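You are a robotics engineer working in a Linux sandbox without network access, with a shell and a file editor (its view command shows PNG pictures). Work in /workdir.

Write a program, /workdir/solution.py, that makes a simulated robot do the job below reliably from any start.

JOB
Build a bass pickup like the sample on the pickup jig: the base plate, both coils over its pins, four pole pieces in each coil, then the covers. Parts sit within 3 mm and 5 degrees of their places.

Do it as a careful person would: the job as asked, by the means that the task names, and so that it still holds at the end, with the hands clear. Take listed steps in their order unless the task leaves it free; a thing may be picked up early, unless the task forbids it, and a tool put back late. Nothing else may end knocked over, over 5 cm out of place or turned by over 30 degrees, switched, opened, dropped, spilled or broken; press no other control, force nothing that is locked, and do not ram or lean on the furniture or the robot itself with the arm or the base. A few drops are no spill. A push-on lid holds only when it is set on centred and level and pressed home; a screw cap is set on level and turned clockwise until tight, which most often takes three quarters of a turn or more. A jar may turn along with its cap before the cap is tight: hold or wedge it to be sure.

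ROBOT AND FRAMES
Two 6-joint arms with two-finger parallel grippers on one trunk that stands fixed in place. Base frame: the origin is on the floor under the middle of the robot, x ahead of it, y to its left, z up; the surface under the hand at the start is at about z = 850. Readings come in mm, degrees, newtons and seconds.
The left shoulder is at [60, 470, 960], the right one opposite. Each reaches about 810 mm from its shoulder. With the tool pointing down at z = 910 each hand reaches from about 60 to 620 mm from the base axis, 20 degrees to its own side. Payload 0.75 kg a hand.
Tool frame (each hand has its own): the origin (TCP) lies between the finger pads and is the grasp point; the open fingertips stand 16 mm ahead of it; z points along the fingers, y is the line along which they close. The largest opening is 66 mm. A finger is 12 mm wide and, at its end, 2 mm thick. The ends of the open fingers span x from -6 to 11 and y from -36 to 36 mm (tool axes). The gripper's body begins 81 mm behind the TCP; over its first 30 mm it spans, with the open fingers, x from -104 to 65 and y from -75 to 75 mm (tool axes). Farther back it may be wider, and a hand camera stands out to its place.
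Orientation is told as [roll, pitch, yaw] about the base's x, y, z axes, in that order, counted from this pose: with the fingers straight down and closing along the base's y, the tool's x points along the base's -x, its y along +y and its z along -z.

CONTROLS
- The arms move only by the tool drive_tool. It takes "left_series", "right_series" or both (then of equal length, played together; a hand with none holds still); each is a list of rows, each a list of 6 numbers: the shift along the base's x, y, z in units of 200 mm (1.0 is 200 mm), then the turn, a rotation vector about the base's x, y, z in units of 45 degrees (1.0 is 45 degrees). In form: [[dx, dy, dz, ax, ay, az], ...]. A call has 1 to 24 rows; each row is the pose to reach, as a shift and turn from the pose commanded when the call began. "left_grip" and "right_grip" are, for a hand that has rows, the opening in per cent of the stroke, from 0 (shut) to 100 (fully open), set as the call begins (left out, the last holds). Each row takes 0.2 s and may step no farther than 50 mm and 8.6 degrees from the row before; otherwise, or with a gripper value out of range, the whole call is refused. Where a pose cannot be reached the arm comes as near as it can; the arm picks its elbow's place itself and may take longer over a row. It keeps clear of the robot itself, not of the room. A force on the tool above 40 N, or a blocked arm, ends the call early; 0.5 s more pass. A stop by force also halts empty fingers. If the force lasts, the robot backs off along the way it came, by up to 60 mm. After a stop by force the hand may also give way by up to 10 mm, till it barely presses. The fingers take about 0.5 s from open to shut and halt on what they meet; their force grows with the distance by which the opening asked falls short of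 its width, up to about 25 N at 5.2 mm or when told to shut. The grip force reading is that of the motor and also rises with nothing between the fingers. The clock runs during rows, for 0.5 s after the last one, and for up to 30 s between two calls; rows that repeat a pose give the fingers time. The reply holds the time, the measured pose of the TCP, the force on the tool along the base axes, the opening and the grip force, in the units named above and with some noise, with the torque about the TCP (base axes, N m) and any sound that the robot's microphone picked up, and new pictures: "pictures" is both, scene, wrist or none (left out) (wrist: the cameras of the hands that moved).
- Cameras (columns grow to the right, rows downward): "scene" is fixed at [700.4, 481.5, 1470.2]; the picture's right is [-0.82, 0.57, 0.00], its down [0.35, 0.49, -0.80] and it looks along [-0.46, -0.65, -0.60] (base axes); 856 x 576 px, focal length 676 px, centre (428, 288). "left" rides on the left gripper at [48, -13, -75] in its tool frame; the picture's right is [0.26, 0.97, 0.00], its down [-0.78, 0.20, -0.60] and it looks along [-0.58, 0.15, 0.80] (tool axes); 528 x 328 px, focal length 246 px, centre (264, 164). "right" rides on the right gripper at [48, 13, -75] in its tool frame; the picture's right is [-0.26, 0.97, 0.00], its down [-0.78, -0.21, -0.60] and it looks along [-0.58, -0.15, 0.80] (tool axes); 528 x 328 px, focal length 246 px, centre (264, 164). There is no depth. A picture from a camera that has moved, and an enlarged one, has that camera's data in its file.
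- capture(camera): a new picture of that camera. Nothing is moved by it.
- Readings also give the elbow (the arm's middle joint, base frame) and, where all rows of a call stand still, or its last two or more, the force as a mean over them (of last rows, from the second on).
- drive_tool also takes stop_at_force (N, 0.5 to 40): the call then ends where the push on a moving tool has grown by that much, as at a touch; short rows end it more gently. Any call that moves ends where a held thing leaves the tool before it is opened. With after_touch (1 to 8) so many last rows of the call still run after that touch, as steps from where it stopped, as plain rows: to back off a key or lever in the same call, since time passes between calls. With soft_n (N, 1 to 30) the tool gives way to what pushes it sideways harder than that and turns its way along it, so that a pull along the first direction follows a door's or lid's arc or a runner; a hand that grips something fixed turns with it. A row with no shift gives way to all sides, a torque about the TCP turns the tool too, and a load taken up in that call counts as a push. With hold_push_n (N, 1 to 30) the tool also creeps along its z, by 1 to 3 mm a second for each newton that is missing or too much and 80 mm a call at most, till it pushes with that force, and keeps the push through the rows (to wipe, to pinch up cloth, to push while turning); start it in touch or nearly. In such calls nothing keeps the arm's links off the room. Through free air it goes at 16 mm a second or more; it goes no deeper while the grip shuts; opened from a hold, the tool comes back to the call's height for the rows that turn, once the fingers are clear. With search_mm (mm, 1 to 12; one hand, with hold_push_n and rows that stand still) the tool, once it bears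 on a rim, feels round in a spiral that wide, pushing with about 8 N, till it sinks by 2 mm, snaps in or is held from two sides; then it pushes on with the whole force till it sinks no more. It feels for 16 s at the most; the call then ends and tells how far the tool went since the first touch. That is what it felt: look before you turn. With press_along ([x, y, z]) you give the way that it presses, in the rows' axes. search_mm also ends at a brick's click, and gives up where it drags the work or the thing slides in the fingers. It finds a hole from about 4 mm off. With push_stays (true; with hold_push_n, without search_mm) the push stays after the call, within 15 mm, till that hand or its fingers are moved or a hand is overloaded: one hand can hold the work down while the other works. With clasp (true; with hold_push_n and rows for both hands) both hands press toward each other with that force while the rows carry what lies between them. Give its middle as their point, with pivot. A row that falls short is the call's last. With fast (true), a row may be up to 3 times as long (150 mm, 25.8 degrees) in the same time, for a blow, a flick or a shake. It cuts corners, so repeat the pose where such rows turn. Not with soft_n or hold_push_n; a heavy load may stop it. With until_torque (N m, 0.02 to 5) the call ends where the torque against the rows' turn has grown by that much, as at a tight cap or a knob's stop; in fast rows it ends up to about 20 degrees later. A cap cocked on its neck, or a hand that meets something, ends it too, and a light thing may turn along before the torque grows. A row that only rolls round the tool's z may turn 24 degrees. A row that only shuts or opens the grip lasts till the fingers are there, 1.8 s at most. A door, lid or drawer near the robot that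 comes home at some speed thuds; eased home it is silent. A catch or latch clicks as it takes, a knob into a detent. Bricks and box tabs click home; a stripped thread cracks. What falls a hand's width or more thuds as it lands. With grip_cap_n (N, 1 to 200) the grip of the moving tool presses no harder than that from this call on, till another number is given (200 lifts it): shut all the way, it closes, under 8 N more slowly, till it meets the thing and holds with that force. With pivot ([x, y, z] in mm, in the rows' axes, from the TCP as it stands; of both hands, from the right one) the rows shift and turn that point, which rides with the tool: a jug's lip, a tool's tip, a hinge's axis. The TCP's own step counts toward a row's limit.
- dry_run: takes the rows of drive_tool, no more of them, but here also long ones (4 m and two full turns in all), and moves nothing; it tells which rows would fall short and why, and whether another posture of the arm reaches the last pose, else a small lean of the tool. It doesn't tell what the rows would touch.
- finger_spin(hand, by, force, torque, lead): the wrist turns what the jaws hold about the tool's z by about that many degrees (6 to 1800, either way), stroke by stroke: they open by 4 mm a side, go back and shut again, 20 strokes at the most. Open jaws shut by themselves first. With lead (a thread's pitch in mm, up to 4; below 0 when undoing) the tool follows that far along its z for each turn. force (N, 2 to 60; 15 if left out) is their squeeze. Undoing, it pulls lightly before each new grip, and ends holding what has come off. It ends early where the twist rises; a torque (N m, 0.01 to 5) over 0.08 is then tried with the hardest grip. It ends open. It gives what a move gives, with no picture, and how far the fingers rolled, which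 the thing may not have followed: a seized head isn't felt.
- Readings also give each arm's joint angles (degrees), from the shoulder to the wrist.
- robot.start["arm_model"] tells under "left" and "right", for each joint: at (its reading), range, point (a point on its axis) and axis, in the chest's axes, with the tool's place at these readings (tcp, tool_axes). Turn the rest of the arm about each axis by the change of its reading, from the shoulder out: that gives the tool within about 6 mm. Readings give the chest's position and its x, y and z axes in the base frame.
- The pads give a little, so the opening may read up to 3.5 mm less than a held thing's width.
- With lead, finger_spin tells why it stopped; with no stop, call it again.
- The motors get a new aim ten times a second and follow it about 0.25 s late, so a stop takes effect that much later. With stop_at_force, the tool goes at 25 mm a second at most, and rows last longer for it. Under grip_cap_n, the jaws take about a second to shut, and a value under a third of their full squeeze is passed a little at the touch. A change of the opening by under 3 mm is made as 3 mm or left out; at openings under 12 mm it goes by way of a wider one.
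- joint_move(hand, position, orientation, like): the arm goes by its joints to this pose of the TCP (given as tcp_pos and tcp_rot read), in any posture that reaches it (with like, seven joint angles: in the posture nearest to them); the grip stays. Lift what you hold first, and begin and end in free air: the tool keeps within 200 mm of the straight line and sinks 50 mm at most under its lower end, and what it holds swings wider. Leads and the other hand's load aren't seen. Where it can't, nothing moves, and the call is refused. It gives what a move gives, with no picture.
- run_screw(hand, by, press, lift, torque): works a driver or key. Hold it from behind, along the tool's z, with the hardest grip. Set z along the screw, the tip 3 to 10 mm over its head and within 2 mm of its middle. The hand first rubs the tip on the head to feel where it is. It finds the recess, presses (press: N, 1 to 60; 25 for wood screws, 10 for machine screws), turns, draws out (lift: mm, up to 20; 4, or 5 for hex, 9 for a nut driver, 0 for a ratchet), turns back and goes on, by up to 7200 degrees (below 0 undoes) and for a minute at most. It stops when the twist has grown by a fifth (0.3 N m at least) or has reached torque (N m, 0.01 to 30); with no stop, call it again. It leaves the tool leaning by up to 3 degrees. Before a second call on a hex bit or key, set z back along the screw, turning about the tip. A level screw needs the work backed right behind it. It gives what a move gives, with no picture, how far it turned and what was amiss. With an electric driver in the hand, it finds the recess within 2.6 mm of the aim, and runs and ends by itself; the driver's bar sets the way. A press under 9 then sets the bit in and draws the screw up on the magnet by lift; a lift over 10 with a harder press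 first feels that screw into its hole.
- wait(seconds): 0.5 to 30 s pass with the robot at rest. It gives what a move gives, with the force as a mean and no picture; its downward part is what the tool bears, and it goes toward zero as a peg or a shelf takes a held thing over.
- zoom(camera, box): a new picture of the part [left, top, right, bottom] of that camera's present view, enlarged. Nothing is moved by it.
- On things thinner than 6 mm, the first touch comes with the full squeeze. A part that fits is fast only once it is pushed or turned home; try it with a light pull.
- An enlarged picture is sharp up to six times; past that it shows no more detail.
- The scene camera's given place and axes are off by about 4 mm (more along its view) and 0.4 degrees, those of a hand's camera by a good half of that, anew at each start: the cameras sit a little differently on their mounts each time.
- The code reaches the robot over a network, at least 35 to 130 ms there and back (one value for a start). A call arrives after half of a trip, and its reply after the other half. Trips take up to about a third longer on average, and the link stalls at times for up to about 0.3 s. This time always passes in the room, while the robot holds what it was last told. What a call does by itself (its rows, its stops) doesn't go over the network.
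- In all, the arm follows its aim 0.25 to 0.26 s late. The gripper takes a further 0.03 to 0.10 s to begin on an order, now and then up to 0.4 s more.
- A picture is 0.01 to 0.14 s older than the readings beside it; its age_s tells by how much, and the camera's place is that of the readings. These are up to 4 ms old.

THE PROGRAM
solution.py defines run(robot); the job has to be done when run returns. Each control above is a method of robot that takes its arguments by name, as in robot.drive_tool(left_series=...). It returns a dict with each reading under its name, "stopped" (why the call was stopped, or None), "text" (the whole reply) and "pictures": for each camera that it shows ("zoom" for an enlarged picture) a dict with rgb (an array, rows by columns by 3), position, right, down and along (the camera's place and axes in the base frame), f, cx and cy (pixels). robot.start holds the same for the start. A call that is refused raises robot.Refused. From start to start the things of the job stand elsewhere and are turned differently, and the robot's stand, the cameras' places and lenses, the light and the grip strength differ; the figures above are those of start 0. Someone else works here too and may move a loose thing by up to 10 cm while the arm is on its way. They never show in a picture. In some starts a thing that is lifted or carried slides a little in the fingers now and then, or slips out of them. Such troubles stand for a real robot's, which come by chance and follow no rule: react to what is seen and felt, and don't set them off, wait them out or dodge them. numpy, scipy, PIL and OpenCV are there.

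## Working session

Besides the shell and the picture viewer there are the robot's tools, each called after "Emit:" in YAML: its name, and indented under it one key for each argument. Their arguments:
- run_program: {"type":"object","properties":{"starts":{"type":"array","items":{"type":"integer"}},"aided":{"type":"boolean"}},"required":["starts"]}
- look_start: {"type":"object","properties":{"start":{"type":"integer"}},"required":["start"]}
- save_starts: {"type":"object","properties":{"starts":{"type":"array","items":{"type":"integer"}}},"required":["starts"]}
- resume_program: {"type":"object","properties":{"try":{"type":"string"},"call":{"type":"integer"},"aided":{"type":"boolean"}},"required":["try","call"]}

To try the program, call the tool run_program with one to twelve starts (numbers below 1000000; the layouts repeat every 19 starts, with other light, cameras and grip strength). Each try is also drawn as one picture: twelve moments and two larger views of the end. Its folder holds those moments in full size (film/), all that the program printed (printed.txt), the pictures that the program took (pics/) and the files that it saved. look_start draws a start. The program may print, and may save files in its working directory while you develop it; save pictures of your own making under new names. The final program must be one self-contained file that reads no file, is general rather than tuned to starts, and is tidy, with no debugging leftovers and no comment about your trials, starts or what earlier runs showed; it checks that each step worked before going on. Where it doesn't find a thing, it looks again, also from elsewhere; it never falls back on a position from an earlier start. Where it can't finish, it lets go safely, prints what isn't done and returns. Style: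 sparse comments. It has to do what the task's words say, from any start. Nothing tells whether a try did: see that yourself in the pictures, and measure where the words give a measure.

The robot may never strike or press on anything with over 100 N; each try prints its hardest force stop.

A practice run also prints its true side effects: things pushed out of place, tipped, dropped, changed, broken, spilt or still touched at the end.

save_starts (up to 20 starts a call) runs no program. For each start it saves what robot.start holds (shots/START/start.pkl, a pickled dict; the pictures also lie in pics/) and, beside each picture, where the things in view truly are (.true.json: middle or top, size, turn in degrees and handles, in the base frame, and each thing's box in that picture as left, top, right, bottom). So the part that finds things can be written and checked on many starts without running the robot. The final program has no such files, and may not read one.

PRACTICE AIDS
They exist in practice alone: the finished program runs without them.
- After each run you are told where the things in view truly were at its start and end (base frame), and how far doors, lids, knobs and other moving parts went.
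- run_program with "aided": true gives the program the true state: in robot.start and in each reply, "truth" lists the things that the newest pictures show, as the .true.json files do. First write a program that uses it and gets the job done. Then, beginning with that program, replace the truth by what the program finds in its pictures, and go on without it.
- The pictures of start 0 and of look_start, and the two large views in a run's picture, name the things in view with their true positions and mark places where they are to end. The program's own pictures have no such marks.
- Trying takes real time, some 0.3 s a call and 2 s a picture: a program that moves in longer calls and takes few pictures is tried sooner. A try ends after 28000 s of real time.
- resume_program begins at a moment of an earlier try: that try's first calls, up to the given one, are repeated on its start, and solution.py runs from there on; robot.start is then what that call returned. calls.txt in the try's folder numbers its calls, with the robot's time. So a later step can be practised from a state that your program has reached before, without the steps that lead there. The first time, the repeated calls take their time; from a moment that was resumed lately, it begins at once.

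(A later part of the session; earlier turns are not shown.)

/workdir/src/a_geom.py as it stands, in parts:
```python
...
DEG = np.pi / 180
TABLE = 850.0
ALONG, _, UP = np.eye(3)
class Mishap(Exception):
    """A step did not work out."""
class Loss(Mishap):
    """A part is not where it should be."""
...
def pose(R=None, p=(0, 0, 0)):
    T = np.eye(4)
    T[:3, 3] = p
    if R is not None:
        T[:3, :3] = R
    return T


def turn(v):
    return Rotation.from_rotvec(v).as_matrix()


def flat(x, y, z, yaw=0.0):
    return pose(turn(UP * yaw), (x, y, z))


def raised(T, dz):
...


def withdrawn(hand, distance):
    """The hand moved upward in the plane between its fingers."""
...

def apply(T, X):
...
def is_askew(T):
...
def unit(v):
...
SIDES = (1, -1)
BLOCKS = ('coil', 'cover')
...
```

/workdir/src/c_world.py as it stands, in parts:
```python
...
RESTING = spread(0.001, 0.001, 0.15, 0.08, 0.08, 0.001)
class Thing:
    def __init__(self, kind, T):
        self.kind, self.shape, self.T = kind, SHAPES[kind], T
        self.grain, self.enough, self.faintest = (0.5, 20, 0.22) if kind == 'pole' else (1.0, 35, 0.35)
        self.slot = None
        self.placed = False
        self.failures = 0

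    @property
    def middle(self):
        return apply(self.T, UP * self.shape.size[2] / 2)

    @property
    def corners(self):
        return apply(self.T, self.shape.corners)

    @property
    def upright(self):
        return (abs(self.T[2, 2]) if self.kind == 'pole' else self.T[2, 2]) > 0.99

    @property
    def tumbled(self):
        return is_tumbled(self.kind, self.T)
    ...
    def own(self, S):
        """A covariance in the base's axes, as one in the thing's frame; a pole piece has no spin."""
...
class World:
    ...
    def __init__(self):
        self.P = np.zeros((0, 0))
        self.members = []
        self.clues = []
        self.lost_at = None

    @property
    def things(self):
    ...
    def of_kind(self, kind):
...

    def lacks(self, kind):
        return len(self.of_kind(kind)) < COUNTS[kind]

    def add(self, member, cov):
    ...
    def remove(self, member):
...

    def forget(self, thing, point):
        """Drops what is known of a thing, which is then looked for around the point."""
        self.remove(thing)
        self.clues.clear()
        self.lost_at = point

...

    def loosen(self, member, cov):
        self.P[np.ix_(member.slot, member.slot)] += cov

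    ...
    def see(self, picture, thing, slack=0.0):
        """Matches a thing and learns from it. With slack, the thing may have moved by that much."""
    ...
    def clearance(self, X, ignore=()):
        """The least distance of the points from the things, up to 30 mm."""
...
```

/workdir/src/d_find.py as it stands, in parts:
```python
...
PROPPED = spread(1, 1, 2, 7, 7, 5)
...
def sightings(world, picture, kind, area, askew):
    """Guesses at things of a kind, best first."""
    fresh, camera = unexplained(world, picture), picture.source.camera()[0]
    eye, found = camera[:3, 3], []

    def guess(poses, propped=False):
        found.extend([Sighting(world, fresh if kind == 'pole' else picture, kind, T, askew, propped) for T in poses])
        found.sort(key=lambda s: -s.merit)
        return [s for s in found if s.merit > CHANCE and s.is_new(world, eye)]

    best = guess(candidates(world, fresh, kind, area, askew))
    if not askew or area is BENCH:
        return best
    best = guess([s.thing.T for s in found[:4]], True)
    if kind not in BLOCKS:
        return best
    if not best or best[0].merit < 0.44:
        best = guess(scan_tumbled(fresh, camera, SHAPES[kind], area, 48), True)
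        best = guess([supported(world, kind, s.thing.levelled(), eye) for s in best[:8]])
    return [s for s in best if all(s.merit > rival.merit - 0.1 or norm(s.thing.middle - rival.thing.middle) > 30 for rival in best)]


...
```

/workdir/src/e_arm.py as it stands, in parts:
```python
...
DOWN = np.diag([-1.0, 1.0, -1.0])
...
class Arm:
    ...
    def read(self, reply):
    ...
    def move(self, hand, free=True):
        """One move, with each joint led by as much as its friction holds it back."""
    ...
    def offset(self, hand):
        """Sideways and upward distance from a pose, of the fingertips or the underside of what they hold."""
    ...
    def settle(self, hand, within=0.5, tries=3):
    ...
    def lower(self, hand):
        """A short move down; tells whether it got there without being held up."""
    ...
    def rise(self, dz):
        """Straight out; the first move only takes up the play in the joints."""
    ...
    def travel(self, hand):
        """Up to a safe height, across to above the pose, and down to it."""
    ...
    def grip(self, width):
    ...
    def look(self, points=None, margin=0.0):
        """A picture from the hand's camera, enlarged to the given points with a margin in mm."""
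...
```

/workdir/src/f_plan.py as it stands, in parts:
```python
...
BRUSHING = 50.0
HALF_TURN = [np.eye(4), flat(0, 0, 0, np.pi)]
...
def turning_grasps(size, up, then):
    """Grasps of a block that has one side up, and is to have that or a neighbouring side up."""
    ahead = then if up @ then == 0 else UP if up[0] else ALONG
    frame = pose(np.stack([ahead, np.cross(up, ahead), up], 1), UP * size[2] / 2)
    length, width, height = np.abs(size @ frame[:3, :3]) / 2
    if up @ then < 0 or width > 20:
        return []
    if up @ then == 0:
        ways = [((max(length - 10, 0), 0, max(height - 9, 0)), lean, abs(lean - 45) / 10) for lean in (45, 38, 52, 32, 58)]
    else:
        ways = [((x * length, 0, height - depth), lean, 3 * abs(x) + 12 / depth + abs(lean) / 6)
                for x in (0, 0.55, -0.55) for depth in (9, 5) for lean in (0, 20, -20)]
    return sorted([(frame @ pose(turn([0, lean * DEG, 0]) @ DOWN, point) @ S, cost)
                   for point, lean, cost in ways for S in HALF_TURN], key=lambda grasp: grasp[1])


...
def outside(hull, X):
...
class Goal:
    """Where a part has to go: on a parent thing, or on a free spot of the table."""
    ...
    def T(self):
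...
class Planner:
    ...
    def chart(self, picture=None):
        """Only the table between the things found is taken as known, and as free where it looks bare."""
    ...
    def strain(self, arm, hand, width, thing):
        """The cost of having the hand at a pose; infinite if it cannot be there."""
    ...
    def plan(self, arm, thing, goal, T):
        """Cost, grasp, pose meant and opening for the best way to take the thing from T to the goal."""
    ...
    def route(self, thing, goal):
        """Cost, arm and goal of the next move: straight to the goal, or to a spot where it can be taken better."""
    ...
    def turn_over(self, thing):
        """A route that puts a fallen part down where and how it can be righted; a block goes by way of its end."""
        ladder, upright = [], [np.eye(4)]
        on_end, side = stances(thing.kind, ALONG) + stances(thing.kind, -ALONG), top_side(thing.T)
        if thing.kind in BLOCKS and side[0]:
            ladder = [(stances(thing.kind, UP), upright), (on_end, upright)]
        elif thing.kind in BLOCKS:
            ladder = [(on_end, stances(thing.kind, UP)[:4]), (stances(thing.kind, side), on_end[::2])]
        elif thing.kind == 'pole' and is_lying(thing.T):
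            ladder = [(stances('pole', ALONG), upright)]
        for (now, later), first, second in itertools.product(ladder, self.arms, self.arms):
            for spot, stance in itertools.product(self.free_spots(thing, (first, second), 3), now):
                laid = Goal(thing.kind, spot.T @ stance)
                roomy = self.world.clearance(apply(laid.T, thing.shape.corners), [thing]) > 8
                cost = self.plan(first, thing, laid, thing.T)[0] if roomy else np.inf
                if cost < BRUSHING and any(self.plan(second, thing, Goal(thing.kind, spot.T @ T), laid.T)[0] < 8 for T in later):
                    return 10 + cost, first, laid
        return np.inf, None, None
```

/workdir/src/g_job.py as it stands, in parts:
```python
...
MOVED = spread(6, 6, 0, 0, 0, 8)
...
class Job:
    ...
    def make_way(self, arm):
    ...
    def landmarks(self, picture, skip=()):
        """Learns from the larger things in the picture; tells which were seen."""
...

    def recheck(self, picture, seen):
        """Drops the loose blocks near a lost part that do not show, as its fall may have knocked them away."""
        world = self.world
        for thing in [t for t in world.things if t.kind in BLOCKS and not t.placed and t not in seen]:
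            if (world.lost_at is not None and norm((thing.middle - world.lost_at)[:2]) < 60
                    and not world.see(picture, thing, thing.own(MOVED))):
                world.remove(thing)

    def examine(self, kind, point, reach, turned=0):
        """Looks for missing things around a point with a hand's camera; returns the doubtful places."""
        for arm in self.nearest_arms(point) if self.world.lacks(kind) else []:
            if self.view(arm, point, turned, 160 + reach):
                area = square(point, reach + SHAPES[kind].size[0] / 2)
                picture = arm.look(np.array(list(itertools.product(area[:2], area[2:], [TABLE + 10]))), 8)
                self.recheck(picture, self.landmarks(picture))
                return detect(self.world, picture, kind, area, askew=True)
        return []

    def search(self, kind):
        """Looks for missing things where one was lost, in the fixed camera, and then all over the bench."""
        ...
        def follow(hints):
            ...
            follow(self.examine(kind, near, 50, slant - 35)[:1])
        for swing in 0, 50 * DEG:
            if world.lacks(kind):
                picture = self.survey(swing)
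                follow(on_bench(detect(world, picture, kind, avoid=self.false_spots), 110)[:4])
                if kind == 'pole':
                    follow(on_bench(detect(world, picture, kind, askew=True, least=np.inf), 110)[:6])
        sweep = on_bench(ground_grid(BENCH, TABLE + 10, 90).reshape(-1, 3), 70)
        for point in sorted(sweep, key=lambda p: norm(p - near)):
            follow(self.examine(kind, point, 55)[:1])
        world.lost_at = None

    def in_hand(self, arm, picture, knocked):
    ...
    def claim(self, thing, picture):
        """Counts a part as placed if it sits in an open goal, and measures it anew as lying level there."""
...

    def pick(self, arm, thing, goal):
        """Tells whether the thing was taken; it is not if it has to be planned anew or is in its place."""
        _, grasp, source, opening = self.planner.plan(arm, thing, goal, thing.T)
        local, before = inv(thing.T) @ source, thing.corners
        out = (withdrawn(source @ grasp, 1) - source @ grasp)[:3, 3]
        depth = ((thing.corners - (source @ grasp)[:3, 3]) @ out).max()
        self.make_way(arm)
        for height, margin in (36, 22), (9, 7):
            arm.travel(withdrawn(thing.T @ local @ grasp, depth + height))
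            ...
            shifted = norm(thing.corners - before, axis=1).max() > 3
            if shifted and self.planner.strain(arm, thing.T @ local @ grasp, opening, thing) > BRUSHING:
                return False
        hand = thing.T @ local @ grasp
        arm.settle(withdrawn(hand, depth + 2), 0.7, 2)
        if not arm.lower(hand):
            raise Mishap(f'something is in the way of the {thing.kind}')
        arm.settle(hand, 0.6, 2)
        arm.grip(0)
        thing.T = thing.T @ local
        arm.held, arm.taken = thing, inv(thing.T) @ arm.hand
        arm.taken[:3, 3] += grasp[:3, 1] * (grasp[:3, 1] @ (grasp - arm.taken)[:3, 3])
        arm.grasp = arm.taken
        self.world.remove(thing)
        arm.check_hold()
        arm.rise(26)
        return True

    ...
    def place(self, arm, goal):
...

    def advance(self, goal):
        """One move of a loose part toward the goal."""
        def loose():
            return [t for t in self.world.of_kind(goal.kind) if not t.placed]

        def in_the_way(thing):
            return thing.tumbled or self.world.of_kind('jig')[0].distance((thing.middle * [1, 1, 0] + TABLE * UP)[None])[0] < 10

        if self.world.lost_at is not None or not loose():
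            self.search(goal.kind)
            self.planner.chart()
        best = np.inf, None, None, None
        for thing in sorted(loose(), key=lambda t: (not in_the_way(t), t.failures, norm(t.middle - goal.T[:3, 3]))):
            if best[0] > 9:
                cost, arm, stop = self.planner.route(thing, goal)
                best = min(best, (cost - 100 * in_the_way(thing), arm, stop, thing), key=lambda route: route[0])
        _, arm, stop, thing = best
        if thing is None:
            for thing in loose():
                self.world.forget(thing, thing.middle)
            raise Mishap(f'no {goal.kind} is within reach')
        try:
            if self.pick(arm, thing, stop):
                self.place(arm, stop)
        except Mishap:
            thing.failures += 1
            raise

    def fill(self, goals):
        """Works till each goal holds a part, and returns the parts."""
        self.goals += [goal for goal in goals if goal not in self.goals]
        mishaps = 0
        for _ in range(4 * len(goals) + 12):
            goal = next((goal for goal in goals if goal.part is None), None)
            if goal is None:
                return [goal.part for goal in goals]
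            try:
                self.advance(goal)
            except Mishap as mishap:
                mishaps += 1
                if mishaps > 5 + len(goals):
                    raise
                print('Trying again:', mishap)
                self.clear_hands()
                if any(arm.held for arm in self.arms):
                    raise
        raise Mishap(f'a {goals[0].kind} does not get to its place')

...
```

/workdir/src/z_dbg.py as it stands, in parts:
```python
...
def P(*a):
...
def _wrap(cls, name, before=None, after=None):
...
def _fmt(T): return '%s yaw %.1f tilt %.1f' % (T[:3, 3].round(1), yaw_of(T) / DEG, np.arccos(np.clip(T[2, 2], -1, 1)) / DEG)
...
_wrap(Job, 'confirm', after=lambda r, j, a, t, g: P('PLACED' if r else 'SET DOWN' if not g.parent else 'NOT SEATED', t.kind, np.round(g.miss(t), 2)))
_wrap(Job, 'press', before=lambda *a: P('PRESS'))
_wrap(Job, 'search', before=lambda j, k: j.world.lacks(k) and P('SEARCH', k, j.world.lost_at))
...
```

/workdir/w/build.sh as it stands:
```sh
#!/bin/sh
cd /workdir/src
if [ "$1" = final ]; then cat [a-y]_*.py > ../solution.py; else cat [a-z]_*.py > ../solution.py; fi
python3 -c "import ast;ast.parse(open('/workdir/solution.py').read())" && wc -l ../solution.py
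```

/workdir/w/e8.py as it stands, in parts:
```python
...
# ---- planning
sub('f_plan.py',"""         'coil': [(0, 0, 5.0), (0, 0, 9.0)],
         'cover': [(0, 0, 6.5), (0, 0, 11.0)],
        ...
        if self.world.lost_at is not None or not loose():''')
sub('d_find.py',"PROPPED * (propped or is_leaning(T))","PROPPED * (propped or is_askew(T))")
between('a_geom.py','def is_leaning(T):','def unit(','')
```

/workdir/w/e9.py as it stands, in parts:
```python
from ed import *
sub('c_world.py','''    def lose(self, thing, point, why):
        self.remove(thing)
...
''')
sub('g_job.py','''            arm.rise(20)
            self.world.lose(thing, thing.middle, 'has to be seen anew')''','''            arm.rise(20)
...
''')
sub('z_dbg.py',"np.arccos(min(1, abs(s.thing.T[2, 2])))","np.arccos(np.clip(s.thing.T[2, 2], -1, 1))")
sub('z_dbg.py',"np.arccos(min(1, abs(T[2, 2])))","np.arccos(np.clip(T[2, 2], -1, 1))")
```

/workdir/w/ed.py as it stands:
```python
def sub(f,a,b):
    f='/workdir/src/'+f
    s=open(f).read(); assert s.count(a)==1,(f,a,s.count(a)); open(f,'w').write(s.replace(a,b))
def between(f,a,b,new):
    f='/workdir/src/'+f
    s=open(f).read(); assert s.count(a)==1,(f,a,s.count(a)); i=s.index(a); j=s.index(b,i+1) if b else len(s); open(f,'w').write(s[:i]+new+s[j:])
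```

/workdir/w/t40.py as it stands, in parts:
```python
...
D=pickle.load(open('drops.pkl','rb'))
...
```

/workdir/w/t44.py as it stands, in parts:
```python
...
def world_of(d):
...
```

View /workdir/w/m.png

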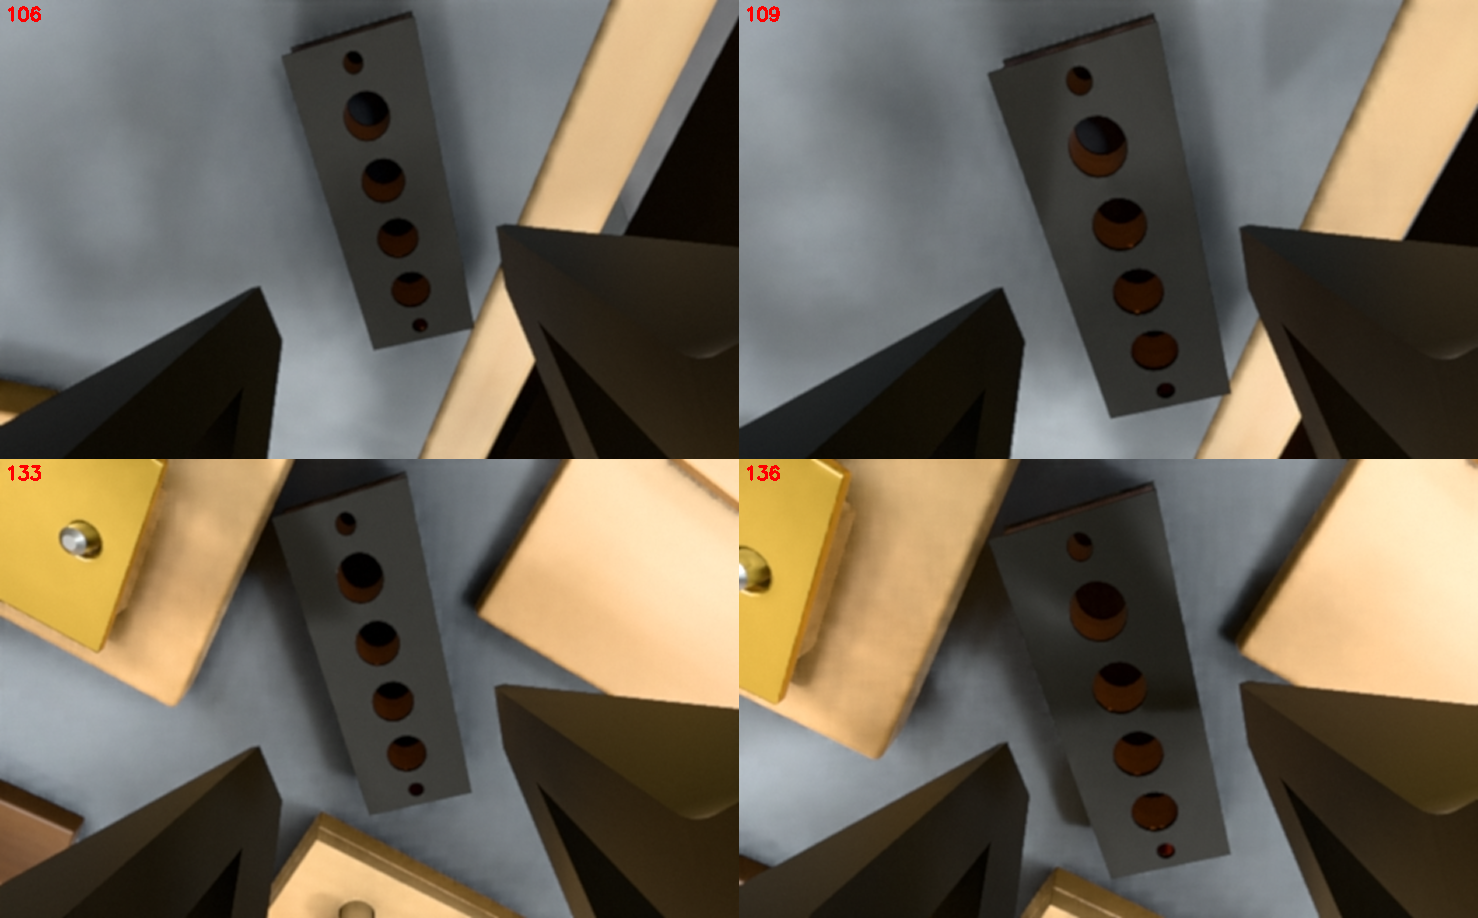

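```bash
cd /workdir/w; export OMP_NUM_THREADS=1 OPENBLAS_NUM_THREADS=1; python3 - <<'E'
from ed import *
sub('c_world.py',"""        self.clues = []
        self.lost_at = None
""","""        self.clues = []
        self.falls = []
        self.lost_at = None
""")
between('c_world.py',"    def forget(self, thing, point):","    def loosen(self",'''    def forget(self, thing, point, fallen=True):
        """Drops what is known of a thing, which is then looked for around the point."""
        self.remove(thing)
        self.clues.clear()
        self.falls += [point[:2]] * fallen
        self.lost_at = point

    def lose(self, thing, point, why, fallen=True):
        self.forget(thing, point, fallen)
        return Loss(f'the {thing.kind} {why}')

''')
sub('d_find.py',"""    if kind not in BLOCKS:
        return best
""","""    if kind not in BLOCKS or all(norm(np.reshape(area, (2, 2)).mean(1) - fall) > 100 for fall in world.falls):
        return best
""")
sub('f_plan.py',"""        ways = [((max(length - 10, 0), 0, max(height - 9, 0)), lean, abs(lean - 45) / 10) for lean in (45, 38, 52, 32, 58)]
""","""        ways = [([max(half - (depth if half > 20 else 9), 0) for half in (length, 0, height)], lean, abs(lean - 45) / 10 + 30 / depth)
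                for depth in (20, 10) for lean in (45, 38, 52, 32, 58)]
""")
open('/workdir/src/f_plan.py','a').write('''
    def shove(self, thing):
        """An arm, a pose of its hand and a stroke that push a hemmed-in part lengthwise toward the open."""
        axis, body = thing.T[:3, 2 if thing.kind == 'pole' else 0], apply(thing.T, thing.shape.rows[::3, :3])
        for distance, sign in itertools.product((25, 50, 90, 130), SIDES) if abs(axis[2]) < 0.6 else []:
            way = sign * unit(axis * [1, 1, 0])
            gaps = [self.world.clearance(body + way * d, [thing]) for d in np.linspace(0, distance, 6)]
            if min(gaps) < -4 or gaps[-1] < 6 or outside(self.bench, thing.middle[None] + way * distance)[0] > 0:
                continue
            stroke = way * (min(distance, 35) + 5)
            behind = thing.middle - way * (10 + ((thing.middle - body) @ way).max())
            for arm, dz, roll, S in itertools.product(self.arms, (-2.5, 3), (0, 20, -20), HALF_TURN):
                hand = flat(*behind + dz * UP, np.arctan2(way[1], way[0])) @ S @ pose(turn(ALONG * roll * DEG) @ DOWN)
                if all(self.strain(arm, pose(p=k * stroke) @ hand, 0, thing) < BRUSHING for k in (0, 0.3, 0.6, 1)):
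                    return arm, hand, stroke
        return None
''')
between('g_job.py',"    def recheck(self, picture, seen):","    def examine(self",'''    def recheck(self, picture, point, seen):
        """Drops the loose blocks around a point that do not show, as a falling part may have knocked them away."""
        world = self.world
        for thing in [t for t in world.things if t.kind in BLOCKS and not t.placed and t not in seen]:
            if norm((thing.middle - point)[:2]) < 55 and not world.see(picture, thing, thing.own(MOVED)):
                world.remove(thing)

''')
sub('g_job.py',"""                self.recheck(picture, self.landmarks(picture))
""","""                seen = self.landmarks(picture)
                if self.world.lost_at is not None and norm((point - self.world.lost_at)[:2]) < 1:
                    self.recheck(picture, point, seen)
""")
sub('g_job.py',"""        for point in sorted(sweep, key=lambda p: norm(p - near)):
            follow(self.examine(kind, point, 55)[:1])
""","""        for point in sorted(sweep, key=lambda p: norm(p - near)):
            if world.lost_at is None or norm(point - near) < 100 or not world.loose(kind):
                follow(self.examine(kind, point, 55)[:1])
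""")
sub('c_world.py',"""    def lacks(self, kind):""","""    def loose(self, kind):
        return [t for t in self.of_kind(kind) if not t.placed]

    def lacks(self, kind):""")
between('g_job.py',"    def pick(self, arm, thing, goal):","        arm.grip(0)\n        thing.T = thing.T @ local",'''    def reach_for(self, arm, thing, hand, opening):
        """Brings the hand to a pose by a thing, with two looks on the way. False if the thing has to be planned anew."""
        local, before = inv(thing.T) @ hand, thing.corners
        depth = ((thing.corners - hand[:3, 3]) @ (withdrawn(hand, 1) - hand)[:3, 3]).max()
        self.make_way(arm)
        for height, margin, unsure in (36, 22, True), (9, 7, not thing.tumbled):
            arm.travel(withdrawn(thing.T @ local, depth + height))
            if abs(arm.width - opening) > 2:
                arm.grip(opening)
            picture = arm.look(thing.corners, margin)
            if not self.world.see(picture, thing, unsure * thing.own(PROPPED if is_askew(thing.T) else MOVED)):
                self.false_spots.append(thing.middle)
                raise self.world.lose(thing, thing.middle, 'is not where it was', fallen=False)
            shifted = norm(thing.corners - before, axis=1).max() > 3
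            if self.claim(thing, picture) or (shifted and self.planner.strain(arm, thing.T @ local, opening, thing) > BRUSHING):
                return False
        hand = thing.T @ local
        arm.settle(withdrawn(hand, depth + 2), 0.7, 2)
        if not arm.lower(hand):
            raise Mishap(f'something is in the way of the {thing.kind}')
        arm.settle(hand, 0.6, 2)
        return True

    def dislodge(self, thing, arm, hand, stroke):
        """Pushes a part along with the fingertips, in short steps and only while it gives way."""
        if self.reach_for(arm, thing, hand, 0):
            start = arm.hand
            for share in np.linspace(0.2, 1, 5):
                hand = pose(p=share * stroke) @ start
                arm.move(hand, free=False)
                if arm.offset(hand)[0] > 3.5:
                    break
            arm.move(pose(p=-3 * unit(stroke)) @ arm.hand, free=False)
            arm.rise(35)
            self.world.forget(thing, thing.middle + share * stroke)

    def pick(self, arm, thing, goal):
        _, grasp, source, opening = self.planner.plan(arm, thing, goal, thing.T)
        local = inv(thing.T) @ source
        if not self.reach_for(arm, thing, source @ grasp, opening):
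            return False
''')
between('g_job.py',"    def advance(self, goal):","    def fill(self",'''    def advance(self, goal):
        """One move of a loose part toward the goal."""
        world = self.world

        def in_the_way(thing):
            return thing.tumbled or world.of_kind('jig')[0].distance((thing.middle * [1, 1, 0] + TABLE * UP)[None])[0] < 10

        if world.lost_at is not None or not world.loose(goal.kind):
            self.search(goal.kind)
            self.planner.chart()
        best = np.inf, None, None, None
        for thing in sorted(world.loose(goal.kind), key=lambda t: (not in_the_way(t), t.failures, norm(t.middle - goal.T[:3, 3]))):
            if best[0] > 9:
                cost, arm, stop = self.planner.route(thing, goal)
                best = min(best, (cost - 100 * in_the_way(thing), arm, stop, thing), key=lambda route: route[0])
        _, arm, stop, thing = best
        if thing is None:
            for thing in world.loose(goal.kind):
                push = self.planner.shove(thing)
                if push:
                    return self.dislodge(thing, *push)
                world.forget(thing, thing.middle, fallen=False)
            raise Mishap(f'no {goal.kind} is within reach')
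        try:
            if self.pick(arm, thing, stop):
                self.place(arm, stop)
        except Mishap:
            thing.failures += 1
            raise

''')
sub('z_dbg.py',"_wrap(Job, 'press'","_wrap(Job, 'dislodge', before=lambda j, t, a, h, s: P('SHOVE', t.kind, _fmt(t.T), a.side, _fmt(h), s))\n_wrap(Job, 'press'")
E
./build.sh; cat > t46.py <<'E'
from t44 import *
for i in (72,48,57,9):
    d=D[i]; w,pl,arms=world_of(d)
    k=d['kind']; t=w.add(Thing(k,d['ref']),RESTING); pl.chart(); t0=time.time()
    r=pl.shove(t); print(i,t.middle.round(),r and (r[0].side,r[1][:3,3].round(),r[1][:3,2].round(2),r[2].round()),round(time.time()-t0,1))
# random poses in the gap between jig and sample, and round the others
rng=np.random.default_rng(0); n=dict(route=0,shove=0,none=0)
for trial in range(60):
    d=D[rng.integers(78)]; w,pl,arms=world_of(d); k=rng.choice(['coil','cover']); s=w.of_kind(rng.choice(['sample','jig','holder']))[0]
    for _ in range(200):
        roll=rng.choice([0,90,180]); R=turn(UP*rng.normal(0,0.1))@turn(ALONG*roll*DEG); t=Thing(k,s.T@pose(R,(rng.uniform(-80,80),rng.choice([-1,1])*rng.uniform(40,62),0)))
        t.T=raised(t.T,TABLE-t.corners[:,2].min()); g=w.clearance(apply(t.T,t.shape.rows[:,:3]))
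        if 0<g<3: break
    w.add(t,RESTING); pl.chart(); goal=Goal(k,flat(30,-17,3),w.of_kind('plate')[0])
    if pl.route(t,goal)[1]: r='route'
    else: r='shove' if pl.shove(t) else 'none'
    n[r]+=1
    if r=='none': print(k,s.kind,roll,t.middle.round(),apply(inv(s.T),t.middle).round())
print(n)
E
timeout 570 python3 t46.py
```

```text
1962 ../solution.py
72 [464. -96. 857.] None 0.0
48 [ 409. -196.  858.] ('right', array([ 410., -152.,  855.]), array([ 0.,  0., -1.]), array([ -1., -40.,  -0.])) 0.0
57 [ 413. -288.  863.] ('right', array([ 390., -251.,  861.]), array([ 0.,  0., -1.]), array([ 21., -34.,  -0.])) 0.0
9 [ 503. -268.  857.] None 0.0
cover jig 180 [ 492. -173.  858.] [-75. -56.   8.]
cover jig 0 [483. -37. 858.] [ 62. -48.   8.]
cover jig 0 [435. -72. 858.] [-26. -49.   8.]
coil holder 180 [575.  47. 857.] [-70. -49.   7.]
coil sample 180 [460.   3. 857.] [-49. -53.   7.]
cover sample 0 [ 569. -153.  858.] [-50.  59.   8.]
cover holder 0 [581.  69. 858.] [-49. -55.   8.]
cover jig 0 [ 340. -195.  858.] [51. 46.  8.]
coil sample 90 [ 408. -112.  862.] [-12.  52.  12.]
coil jig 180 [344.  17. 857.] [63. 43.  7.]
coil jig 0 [ 439. -174.  857.] [ 28. -55.   7.]
coil jig 0 [ 482. -159.  857.] [-60. -46.   7.]
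coil jig 0 [285. -29. 857.] [71. 49.  7.]
coil sample 180 [ 616. -119.  857.] [21. 54.  7.]
coil jig 180 [ 295. -109.  857.] [42. 41.  7.]
coil jig 180 [282. -71. 857.] [29. 53.  7.]
coil jig 180 [ 386. -151.  857.] [-51.  50.   7.]
coil jig 0 [ 379. -216.  857.] [-18. -46.   7.]
cover sample 0 [ 621. -107.  858.] [10. 59.  8.]
coil sample 90 [ 512. -181.  862.] [-20.  51.  12.]
cover jig 0 [ 375. -249.  858.] [-51. -42.   8.]
coil jig 0 [ 383. -215.  857.] [-13. -49.   7.]
cover sample 0 [ 519. -184.  858.] [-17.  59.   8.]
{'route': 28, 'shove': 9, 'none': 23}
```

```bash
cd /workdir/w; export OMP_NUM_THREADS=1 OPENBLAS_NUM_THREADS=1; cat > t46.py <<'E'
from t44 import *
def why(pl,thing):
    w=pl.world; axis, body = thing.T[:3,0], apply(thing.T, thing.shape.rows[::3, :3]); o=[]
    for distance, sign in itertools.product((25, 50, 90, 130), SIDES):
        way = sign * unit(axis * [1, 1, 0]); gaps = [w.clearance(body + way * d, [thing]) for d in np.linspace(0, distance, 6)]
        o.append('%.0f/%.0f/%.0f'%(min(gaps),gaps[-1],outside(pl.bench, thing.middle[None] + way * distance)[0]))
    return ' '.join(o)
rng=np.random.default_rng(int(sys.argv[1])); n=dict(route=0,shove=0,none=0)
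for trial in range(45):
    d=D[rng.integers(78)]; w,pl,arms=world_of(d); k=rng.choice(['coil','cover']); s=w.of_kind(rng.choice(['sample','jig','holder']))[0]
    for _ in range(400):
        roll=rng.choice([0,90,180]) if k=='cover' else rng.choice([0,90]); R=turn(UP*rng.normal(0,0.1))@turn(ALONG*roll*DEG); t=Thing(k,s.T@pose(R,(rng.uniform(-80,80),rng.choice([-1,1])*rng.uniform(40,75),0)))
        t.T=raised(t.T,TABLE-t.corners[:,2].min()); g=w.clearance(apply(t.T,t.shape.rows[:,:3]))
        if 0<g<3 and outside(pl.bench,t.middle[None])[0]<10: break
    else: continue
    w.add(t,RESTING); pl.chart(); goal=Goal(k,flat(30,-17,3),w.of_kind('plate')[0])
    if pl.route(t,goal)[1]: r='route'
    else: r='shove' if pl.shove(t) else 'none'
    n[r]+=1
    if r=='none': print(k,s.kind,roll,t.middle.round(),apply(inv(s.T),t.middle).round(),why(pl,t))
print(n)
E
timeout 570 python3 t46.py 0 > o1.txt & timeout 570 python3 t46.py 1 > o2.txt; wait; cat o1.txt o2.txt
```

```text
coil holder 0 [499. 143. 857.] [ 50. -50.   7.] 2/3/-13 0/0/-21 2/5/5 -0/-0/-25 2/30/34 -0/-0/-32 2/30/63 -0/-0/-39
coil jig 0 [ 285. -127.  857.] [73. 53.  7.] 0/0/-39 0/0/-38 -0/-0/-39 0/0/-36 -0/-0/-40 0/0/-34 -0/-0/-40 0/0/-31
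cover sample 0 [ 387. -143.  858.] [ 43. -72.   8.] 0/0/-132 0/0/-125 0/0/-136 0/0/-122 -0/-0/-126 0/0/-116 -0/-0/-99 0/0/-111
coil sample 0 [ 522. -230.  857.] [34. 56.  7.] 2/2/-15 2/3/-12 2/5/-16 2/4/-8 2/11/-19 3/6/-1 2/30/-17 3/12/7
coil jig 0 [389. -97. 857.] [  3. -55.   7.] 0/0/-120 0/0/-125 0/0/-118 0/2/-127 0/0/-114 0/6/-130 -0/-0/-107 -0/-0/-134
coil sample 0 [392. -97. 857.] [-54. -69.   7.] 0/0/-114 0/2/-106 0/0/-118 -0/-0/-99 0/0/-124 -3/-2/-87 0/0/-129 -3/-3/-75
cover jig 0 [ 289. -226.  858.] [-26.  51.   8.] 0/0/-40 0/0/-31 0/0/-44 0/0/-27 0/0/-50 -0/-0/-20 0/0/-55 -0/-0/-13
cover sample 0 [ 391. -102.  858.] [-49. -70.   8.] 0/0/-114 0/0/-111 0/0/-115 0/0/-105 0/0/-118 -3/-1/-97 0/0/-120 -1/-1/-88
coil sample 90 [ 563. -216.  862.] [-29.  50.  12.] 1/2/-7 1/1/-7 1/3/-7 1/1/-5 1/6/-6 1/3/-2 1/12/-5 1/14/1
cover holder 0 [388. 106. 858.] [-4. 53.  8.] -0/-0/-100 1/3/-113 -0/-0/-93 1/4/-120 -1/-1/-58 1/1/-113 -2/-2/-19 -4/-4/-107
cover sample 180 [494. -82. 858.] [-17. -68.   8.] 0/0/-108 0/0/-110 0/1/-108 0/0/-110 0/2/-106 -0/-0/-106 0/3/-96 -0/-0/-100
cover jig 0 [292. -73. 858.] [78. 44.  8.] -0/-0/-41 0/0/-40 -0/-0/-41 0/0/-40 -0/-0/-41 0/0/-40 -0/-0/-41 0/0/-40
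cover sample 0 [ 392. -151.  858.] [ -0. -69.   8.] 0/0/-114 0/0/-112 0/0/-115 0/0/-111 0/0/-117 0/0/-106 0/6/-118 -0/-0/-98
{'route': 24, 'shove': 8, 'none': 13}
coil sample 0 [401. -64. 857.] [36. 59.  7.] 0/0/-95 1/1/-109 0/0/-89 0/0/-116 -0/-0/-75 0/0/-126 -0/-0/-62 0/0/-123
coil holder 0 [527. 205. 857.] [ 35. -50.   7.] 1/2/-12 -1/1/-15 1/2/-9 -1/0/-17 -1/-1/-3 -1/5/-19 -1/-0/24 -1/4/-22
cover holder 0 [ 549. -104.  858.] [-56. -54.   8.] 2/2/-15 -0/-0/-17 1/1/-10 -5/-5/-18 -0/-0/0 -5/-5/-20 -0/-0/11 -5/-5/-22
cover holder 180 [492.  78. 858.] [-16. -52.   8.] 1/2/-16 -0/-0/-25 1/4/-5 -0/-0/-29 1/6/16 -5/-5/-36 1/11/37 -5/-5/-43
coil sample 0 [510. -43. 857.] [-55. -51.   7.] 0/0/-91 1/1/-93 0/0/-90 -0/-0/-89 0/0/-89 -3/-1/-83 0/0/-88 -3/-3/-77
coil sample 0 [443. -79. 857.] [ 33. -69.   7.] 2/2/-124 2/2/-119 -2/-2/-126 2/2/-117 -2/-2/-126 2/2/-114 -2/-2/-113 2/2/-110
cover jig 180 [335.  11. 858.] [57. 52.  8.] 0/0/-19 0/0/-20 -0/-0/-19 0/0/-20 -0/-0/-18 0/0/-21 -0/-0/-16 0/0/-21
cover sample 0 [386. -46. 858.] [54. 74.  8.] 0/0/-115 0/0/-118 0/0/-112 0/0/-120 0/0/-106 0/0/-123 0/0/-101 0/0/-125
cover jig 0 [ 393. -137.  858.] [ 14. -58.   8.] 0/0/-114 0/0/-108 0/0/-117 0/4/-105 0/0/-117 -0/-0/-99 0/2/-116 -0/2/-94
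coil jig 0 [386. -39. 857.] [ 61. -52.   7.] 0/0/-117 0/0/-116 -0/-0/-116 0/0/-116 -0/-0/-114 0/0/-115 -0/2/-112 0/0/-114
coil holder 0 [449. -19. 857.] [25. 49.  7.] -0/-0/-60 1/2/-95 -0/0/-36 1/3/-100 -0/5/1 1/5/-107 -0/30/39 0/0/-114
{'route': 22, 'shove': 12, 'none': 11}
```

```bash
cd /workdir/w; export OMP_NUM_THREADS=1 OPENBLAS_NUM_THREADS=1; python3 - <<'E'
from ed import *
sub('c_world.py',"""    @property
    def upright(self):""","""    @property
    def body(self):
        grid = itertools.product(np.linspace(-0.5, 0.5, 9), np.linspace(-0.5, 0.5, 5), np.linspace(0, 1, 5))
        return apply(self.T, list(grid) * self.shape.size)

    @property
    def upright(self):""")
sub('f_plan.py',"""        axis, body = thing.T[:3, 2 if thing.kind == 'pole' else 0], apply(thing.T, thing.shape.rows[::3, :3])
""","""        axis, body = thing.T[:3, 2 if thing.kind == 'pole' else 0], thing.body
""")
sub('f_plan.py',"""self.world.clearance(apply(laid.T, thing.shape.corners), [thing]) > 8""","""self.world.clearance(Thing(thing.kind, laid.T).body, [thing]) > 8""")
E
./build.sh; sed -i 's/apply(thing.T, thing.shape.rows\[::3, :3\])/thing.body/; s/apply(t.T,t.shape.rows\[:,:3\])/t.body/; s/range(45)/range(55)/' t46.py
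timeout 570 python3 t46.py 0 > o1.txt & timeout 570 python3 t46.py 1 > o2.txt; wait; cat o1.txt o2.txt
```

```text
1967 ../solution.py
cover jig 180 [494. -63. 858.] [ 35. -58.   8.] 0/1/-108 -0/-0/-109 0/1/-105 -0/-0/-109 -6/-6/-98 -1/-1/-110 -6/-6/-90 -1/-1/-96
cover sample 0 [ 571. -256.  858.] [12. 59.  8.] 2/3/-15 2/2/-15 2/3/-13 2/2/-12 2/7/-10 2/2/-5 2/25/-6 2/4/2
cover holder 180 [488.  59. 858.] [-36. -53.   8.] 2/2/-16 1/1/-24 2/3/-8 -4/-4/-28 2/4/7 -5/-5/-35 2/5/23 -5/-5/-41
coil holder 0 [375. 184. 857.] [69. 49.  7.] 2/2/-59 2/2/-93 2/4/-42 1/1/-97 -2/-2/-9 -3/-1/-100 -3/3/30 -3/0/-104
cover sample 0 [397. -93. 858.] [ 7. 63.  8.] -1/-1/-108 0/0/-103 -4/-4/-111 1/1/-100 -4/-4/-114 1/1/-95 -4/-2/-116 0/1/-84
cover sample 180 [ 445. -231.  858.] [ 29. -65.   8.] 2/2/-100 3/3/-105 2/2/-84 3/4/-105 -8/-8/-58 3/5/-104 -8/-8/-31 3/5/-101
cover holder 180 [383.  85. 858.] [-25.  56.   8.] 0/0/-110 0/1/-116 -2/-2/-107 0/1/-119 -1/-1/-76 -4/-4/-124 -2/1/-37 -4/-4/-124
cover holder 0 [374. 190. 858.] [75. 51.  8.] 1/2/-55 1/1/-86 -1/-1/-40 1/3/-89 0/1/-1 -0/0/-89 -1/7/38 -2/-2/-89
{'route': 40, 'shove': 7, 'none': 8}
cover holder 0 [541. -36. 858.] [-59. -55.   8.] -0/-0/-15 2/4/-15 -2/-2/-12 -3/-3/-14 -6/-6/-4 -5/-5/-13 -6/-6/4 -5/-5/-12
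coil sample 0 [ 567. -226.  857.] [-19.  54.   7.] 0/0/-13 1/1/-12 0/0/-13 1/2/-8 -0/-0/-14 1/6/0 -0/3/-14 1/26/8
coil holder 0 [537.   1. 857.] [-23. -47.   7.] -0/-0/-12 0/0/-16 -1/-1/-6 0/1/-17 -1/-1/5 -3/-3/-20 -1/-1/16 -3/-3/-23
cover sample 90 [608. -20. 865.] [-78.  47.  15.] 0/1/-8 0/0/-8 0/2/-4 0/8/-6 0/5/6 0/23/-0 0/10/17 0/6/5
cover sample 180 [395. -25. 858.] [75. 65.  8.] -6/-6/-105 -1/-1/-110 -6/-6/-101 -3/-3/-112 -6/-6/-95 -4/-4/-115 -6/-6/-90 -4/-4/-118
coil sample 0 [ 406. -107.  857.] [  7. -53.   7.] 2/3/-113 0/0/-102 2/5/-119 -1/-1/-97 2/4/-128 -2/-2/-88 -7/-7/-127 -7/-7/-79
cover jig 180 [ 394. -174.  858.] [-74. -60.   8.] 2/2/-125 1/1/-135 2/3/-120 -6/-6/-132 2/4/-112 -6/-6/-103 2/6/-104 -7/-7/-73
coil holder 0 [487.  69. 857.] [-26. -50.   7.] 3/3/-13 3/3/-21 3/4/-5 1/1/-25 3/4/8 -3/-3/-32 3/5/24 -4/-4/-38
coil sample 0 [443. -75. 857.] [ 30. -70.   7.] 1/1/-124 1/1/-119 -1/-1/-126 1/1/-117 -7/-7/-125 1/1/-113 -7/-7/-114 1/1/-109
coil sample 0 [511. -36. 857.] [ 64. -51.   7.] 1/1/-12 1/1/-12 1/2/-8 0/0/-9 1/26/0 -1/-1/-3 1/21/8 -1/-1/3
cover jig 180 [ 393. -183.  858.] [ 15. -60.   8.] 0/2/-105 -1/-1/-109 0/4/-103 -3/-3/-110 -3/-3/-99 -4/-4/-106 -6/-6/-93 -8/-8/-91
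coil sample 0 [ 569. -265.  857.] [21. 56.  7.] 1/3/-12 -1/-1/-12 1/5/-9 -1/-1/-10 1/12/-4 -1/-1/-7 1/30/1 -1/-1/-4
coil holder 0 [386.  92. 857.] [-18.  53.   7.] 2/5/-108 -1/-1/-112 -1/0/-106 -2/-1/-114 -1/0/-69 -5/-5/-118 -3/-3/-29 -6/-6/-120
coil sample 90 [564. -74. 862.] [29. 51. 12.] 2/2/-12 2/3/-8 2/2/-14 2/4/-3 2/4/-18 2/6/4 2/30/-21 2/12/11
coil holder 0 [499.  90. 857.] [ 63. -47.   7.] 0/0/-11 0/0/-18 0/2/10 0/0/-21 0/30/45 0/0/-26 0/30/79 0/1/-30
{'route': 35, 'shove': 5, 'none': 15}
```

```bash
cd /workdir/w; export OMP_NUM_THREADS=1 OPENBLAS_NUM_THREADS=1; python3 - <<'E'
from ed import *
between('f_plan.py',"        axis, body = thing.T[:3, 2 if","            gaps = [self","""        length, body = thing.T[:3, 2 if thing.kind == 'pole' else 0], thing.body
        wall = min((t for t in self.world.things if t is not thing), key=lambda t: t.distance(body).min())
        axes = [axis for axis in (length, *wall.T[:3, :2].T) if abs(axis @ length) > 0.9 and abs(axis[2]) < 0.6]
        for distance, axis, sign in itertools.product((25, 50, 90, 130), axes, SIDES):
            way = sign * unit(axis * [1, 1, 0])
""")
E
./build.sh
timeout 570 python3 t46.py 0 > o1.txt & timeout 570 python3 t46.py 1 > o2.txt; wait; tail -n1 o1.txt o2.txt; cat o1.txt o2.txt | cut -c1-60
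```

```text
1969 ../solution.py
==> o1.txt <==
{'route': 40, 'shove': 7, 'none': 8}

==> o2.txt <==
{'route': 35, 'shove': 6, 'none': 14}
cover jig 180 [494. -63. 858.] [ 35. -58.   8.] 0/1/-108 -0/
cover sample 0 [ 571. -256.  858.] [12. 59.  8.] 2/3/-15 2/2
cover holder 180 [488.  59. 858.] [-36. -53.   8.] 2/2/-16 1
coil holder 0 [375. 184. 857.] [69. 49.  7.] 2/2/-59 2/2/-93
cover sample 0 [397. -93. 858.] [ 7. 63.  8.] -1/-1/-108 0/0
cover sample 180 [ 445. -231.  858.] [ 29. -65.   8.] 2/2/-1
cover holder 180 [383.  85. 858.] [-25.  56.   8.] 0/0/-110 
cover holder 0 [374. 190. 858.] [75. 51.  8.] 1/2/-55 1/1/-8
{'route': 40, 'shove': 7, 'none': 8}
cover holder 0 [541. -36. 858.] [-59. -55.   8.] -0/-0/-15 2
coil sample 0 [ 567. -226.  857.] [-19.  54.   7.] 0/0/-13 1
coil holder 0 [537.   1. 857.] [-23. -47.   7.] -0/-0/-12 0/
cover sample 90 [608. -20. 865.] [-78.  47.  15.] 0/1/-8 0/0
cover sample 180 [395. -25. 858.] [75. 65.  8.] -6/-6/-105 -
coil sample 0 [ 406. -107.  857.] [  7. -53.   7.] 2/3/-113 
cover jig 180 [ 394. -174.  858.] [-74. -60.   8.] 2/2/-125 
coil holder 0 [487.  69. 857.] [-26. -50.   7.] 3/3/-13 3/3/
coil sample 0 [443. -75. 857.] [ 30. -70.   7.] 1/1/-124 1/1
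cover jig 180 [ 393. -183.  858.] [ 15. -60.   8.] 0/2/-105 
coil sample 0 [ 569. -265.  857.] [21. 56.  7.] 1/3/-12 -1/-
coil holder 0 [386.  92. 857.] [-18.  53.   7.] 2/5/-108 -1/
coil sample 90 [564. -74. 862.] [29. 51. 12.] 2/2/-12 2/3/-8
coil holder 0 [499.  90. 857.] [ 63. -47.   7.] 0/0/-11 0/0/
{'route': 35, 'shove': 6, 'none': 14}
```

```bash
cd /workdir/w; export OMP_NUM_THREADS=1 OPENBLAS_NUM_THREADS=1; python3 - <<'E'
s=open('t46.py').read()
a=s.index('def why'); b=s.index('rng=np')
s=s[:a]+'''def why(pl,thing):
    w=pl.world; length, body = thing.T[:3,0], thing.body; o=[]
    wall = min((t for t in w.things if t is not thing), key=lambda t: t.distance(body).min()); axis=wall.T[:3,0]
    for sign in SIDES:
        way = sign * unit(axis * [1, 1, 0]); o.append(str([round(w.clearance(body + way * d, [thing])) for d in range(0,170,20)]))
        behind = thing.middle - way * (10 + ((thing.middle - body) @ way).max())
        o.append('%.0f'%min(pl.strain(arm,flat(*behind + dz * UP, np.arctan2(way[1], way[0])) @ S @ pose(turn(ALONG * roll * DEG) @ DOWN),0,thing) for arm, dz, roll, S in itertools.product(pl.arms, (-2.5, 3), (0, 20, -20), HALF_TURN)))
    return wall.kind+' '+' '.join(o)
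'''+s[b:]
open('t46.py','w').write(s)
E
timeout 570 python3 t46.py 0 > o1.txt & timeout 570 python3 t46.py 1 > o2.txt; wait; cat o1.txt o2.txt | sed 's/, /,/g'
```

```text
cover jig 180 [494. -63. 858.] [ 35. -58.   8.] jig [0,0,0,0,-6,-6,-6,-6,-6] 1 [0,0,0,0,0,0,1,0,-3] 3
cover sample 0 [ 571. -256.  858.] [12. 59.  8.] sample [2,2,2,2,6,6,15,30,30] 51 [2,2,2,3,3,5,7,11,24] 51
cover holder 180 [488.  59. 858.] [-36. -53.   8.] holder [2,2,2,2,2,2,2,2,11] 2 [2,2,-2,-4,-5,-5,-5,-5,-5] 1
coil holder 0 [375. 184. 857.] [69. 49.  7.] holder [2,2,2,-3,-1,-3,0,13,30] 0 [2,2,2,0,-1,0,-1,2,-2] 0
cover sample 0 [397. -93. 858.] [ 7. 63.  8.] jig [1,1,1,2,3,-6,-6,-6,-6] 1 [1,1,1,1,1,1,1,6,21] 1
cover sample 180 [ 445. -231.  858.] [ 29. -65.   8.] jig [3,3,3,3,3,3,3,3,-6] 0 [3,3,3,-2,-8,-8,-8,-8,-8] 0
cover holder 180 [383.  85. 858.] [-25.  56.   8.] pole [0,-6,-6,-6,-6,-6,10,29,30] 0 [0,-3,-2,-2,-2,-2,1,21,30] inf
cover holder 0 [374. 190. 858.] [75. 51.  8.] holder [1,-1,-1,-4,0,0,-2,16,30] 0 [1,-1,-1,-3,-1,-1,-1,-1,-1] 0
{'route': 40,'shove': 7,'none': 8}
cover holder 0 [541. -36. 858.] [-59. -55.   8.] holder [2,2,2,2,2,2,3,5,7] 2 [2,2,2,-4,-5,-5,-5,-5,-5] inf
coil sample 0 [ 567. -226.  857.] [-19.  54.   7.] sample [1,1,1,1,1,2,5,7,26] 52 [1,1,1,1,4,5,23,23,22] 51
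coil holder 0 [537.   1. 857.] [-23. -47.   7.] holder [0,0,0,0,0,0,1,6,16] inf [0,0,0,0,0,-3,-3,-3,-3] inf
cover sample 90 [608. -20. 865.] [-78.  47.  15.] sample [0,-1,-1,-1,-1,-1,-1,-1,-1] inf [0,4,6,19,30,30,24,24,26] inf
cover sample 180 [395. -25. 858.] [75. 65.  8.] jig [1,-3,-6,-6,-6,-6,-6,-5,-2] 1 [1,1,1,1,1,1,1,1,3] 2
coil sample 0 [ 406. -107.  857.] [  7. -53.   7.] sample [2,2,2,2,2,-3,-7,-7,-7] 0 [2,2,2,2,3,4,-7,-7,-7] 0
cover jig 180 [ 394. -174.  858.] [-74. -60.   8.] jig [2,1,1,1,1,1,1,1,1] 0 [2,3,-6,-6,-6,-6,-6,-8,-8] 0
coil holder 0 [487.  69. 857.] [-26. -50.   7.] holder [3,3,3,3,3,3,3,4,23] 1 [3,3,3,-3,-3,-3,-3,-4,-4] 1
coil sample 0 [443. -75. 857.] [ 30. -70.   7.] jig [1,1,1,1,1,1,1,-6,-7] 0 [1,1,1,-7,-7,-7,-7,-7,-7] 1
cover jig 180 [ 393. -183.  858.] [ 15. -60.   8.] jig [0,0,0,0,0,-6,-6,-6,-6] 0 [0,0,0,0,1,2,-8,-8,-8] 0
coil sample 0 [ 569. -265.  857.] [21. 56.  7.] sample [1,1,1,1,4,7,26,30,30] 51 [1,1,1,3,4,6,8,10,23] 5
coil holder 0 [386.  92. 857.] [-18.  53.   7.] holder [2,2,2,2,2,2,0,-2,-1] 0 [2,2,3,6,-6,-6,-6,-6,-6] 0
coil sample 90 [564. -74. 862.] [29. 51. 12.] sample [2,3,4,7,8,15,30,30,30] inf [2,1,1,1,1,1,5,5,16] 2
coil holder 0 [499.  90. 857.] [ 63. -47.   7.] holder [0,0,0,12,30,30,30,30,30] 1 [0,0,0,0,0,0,0,0,0] 1
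{'route': 35,'shove': 6,'none': 14}
```

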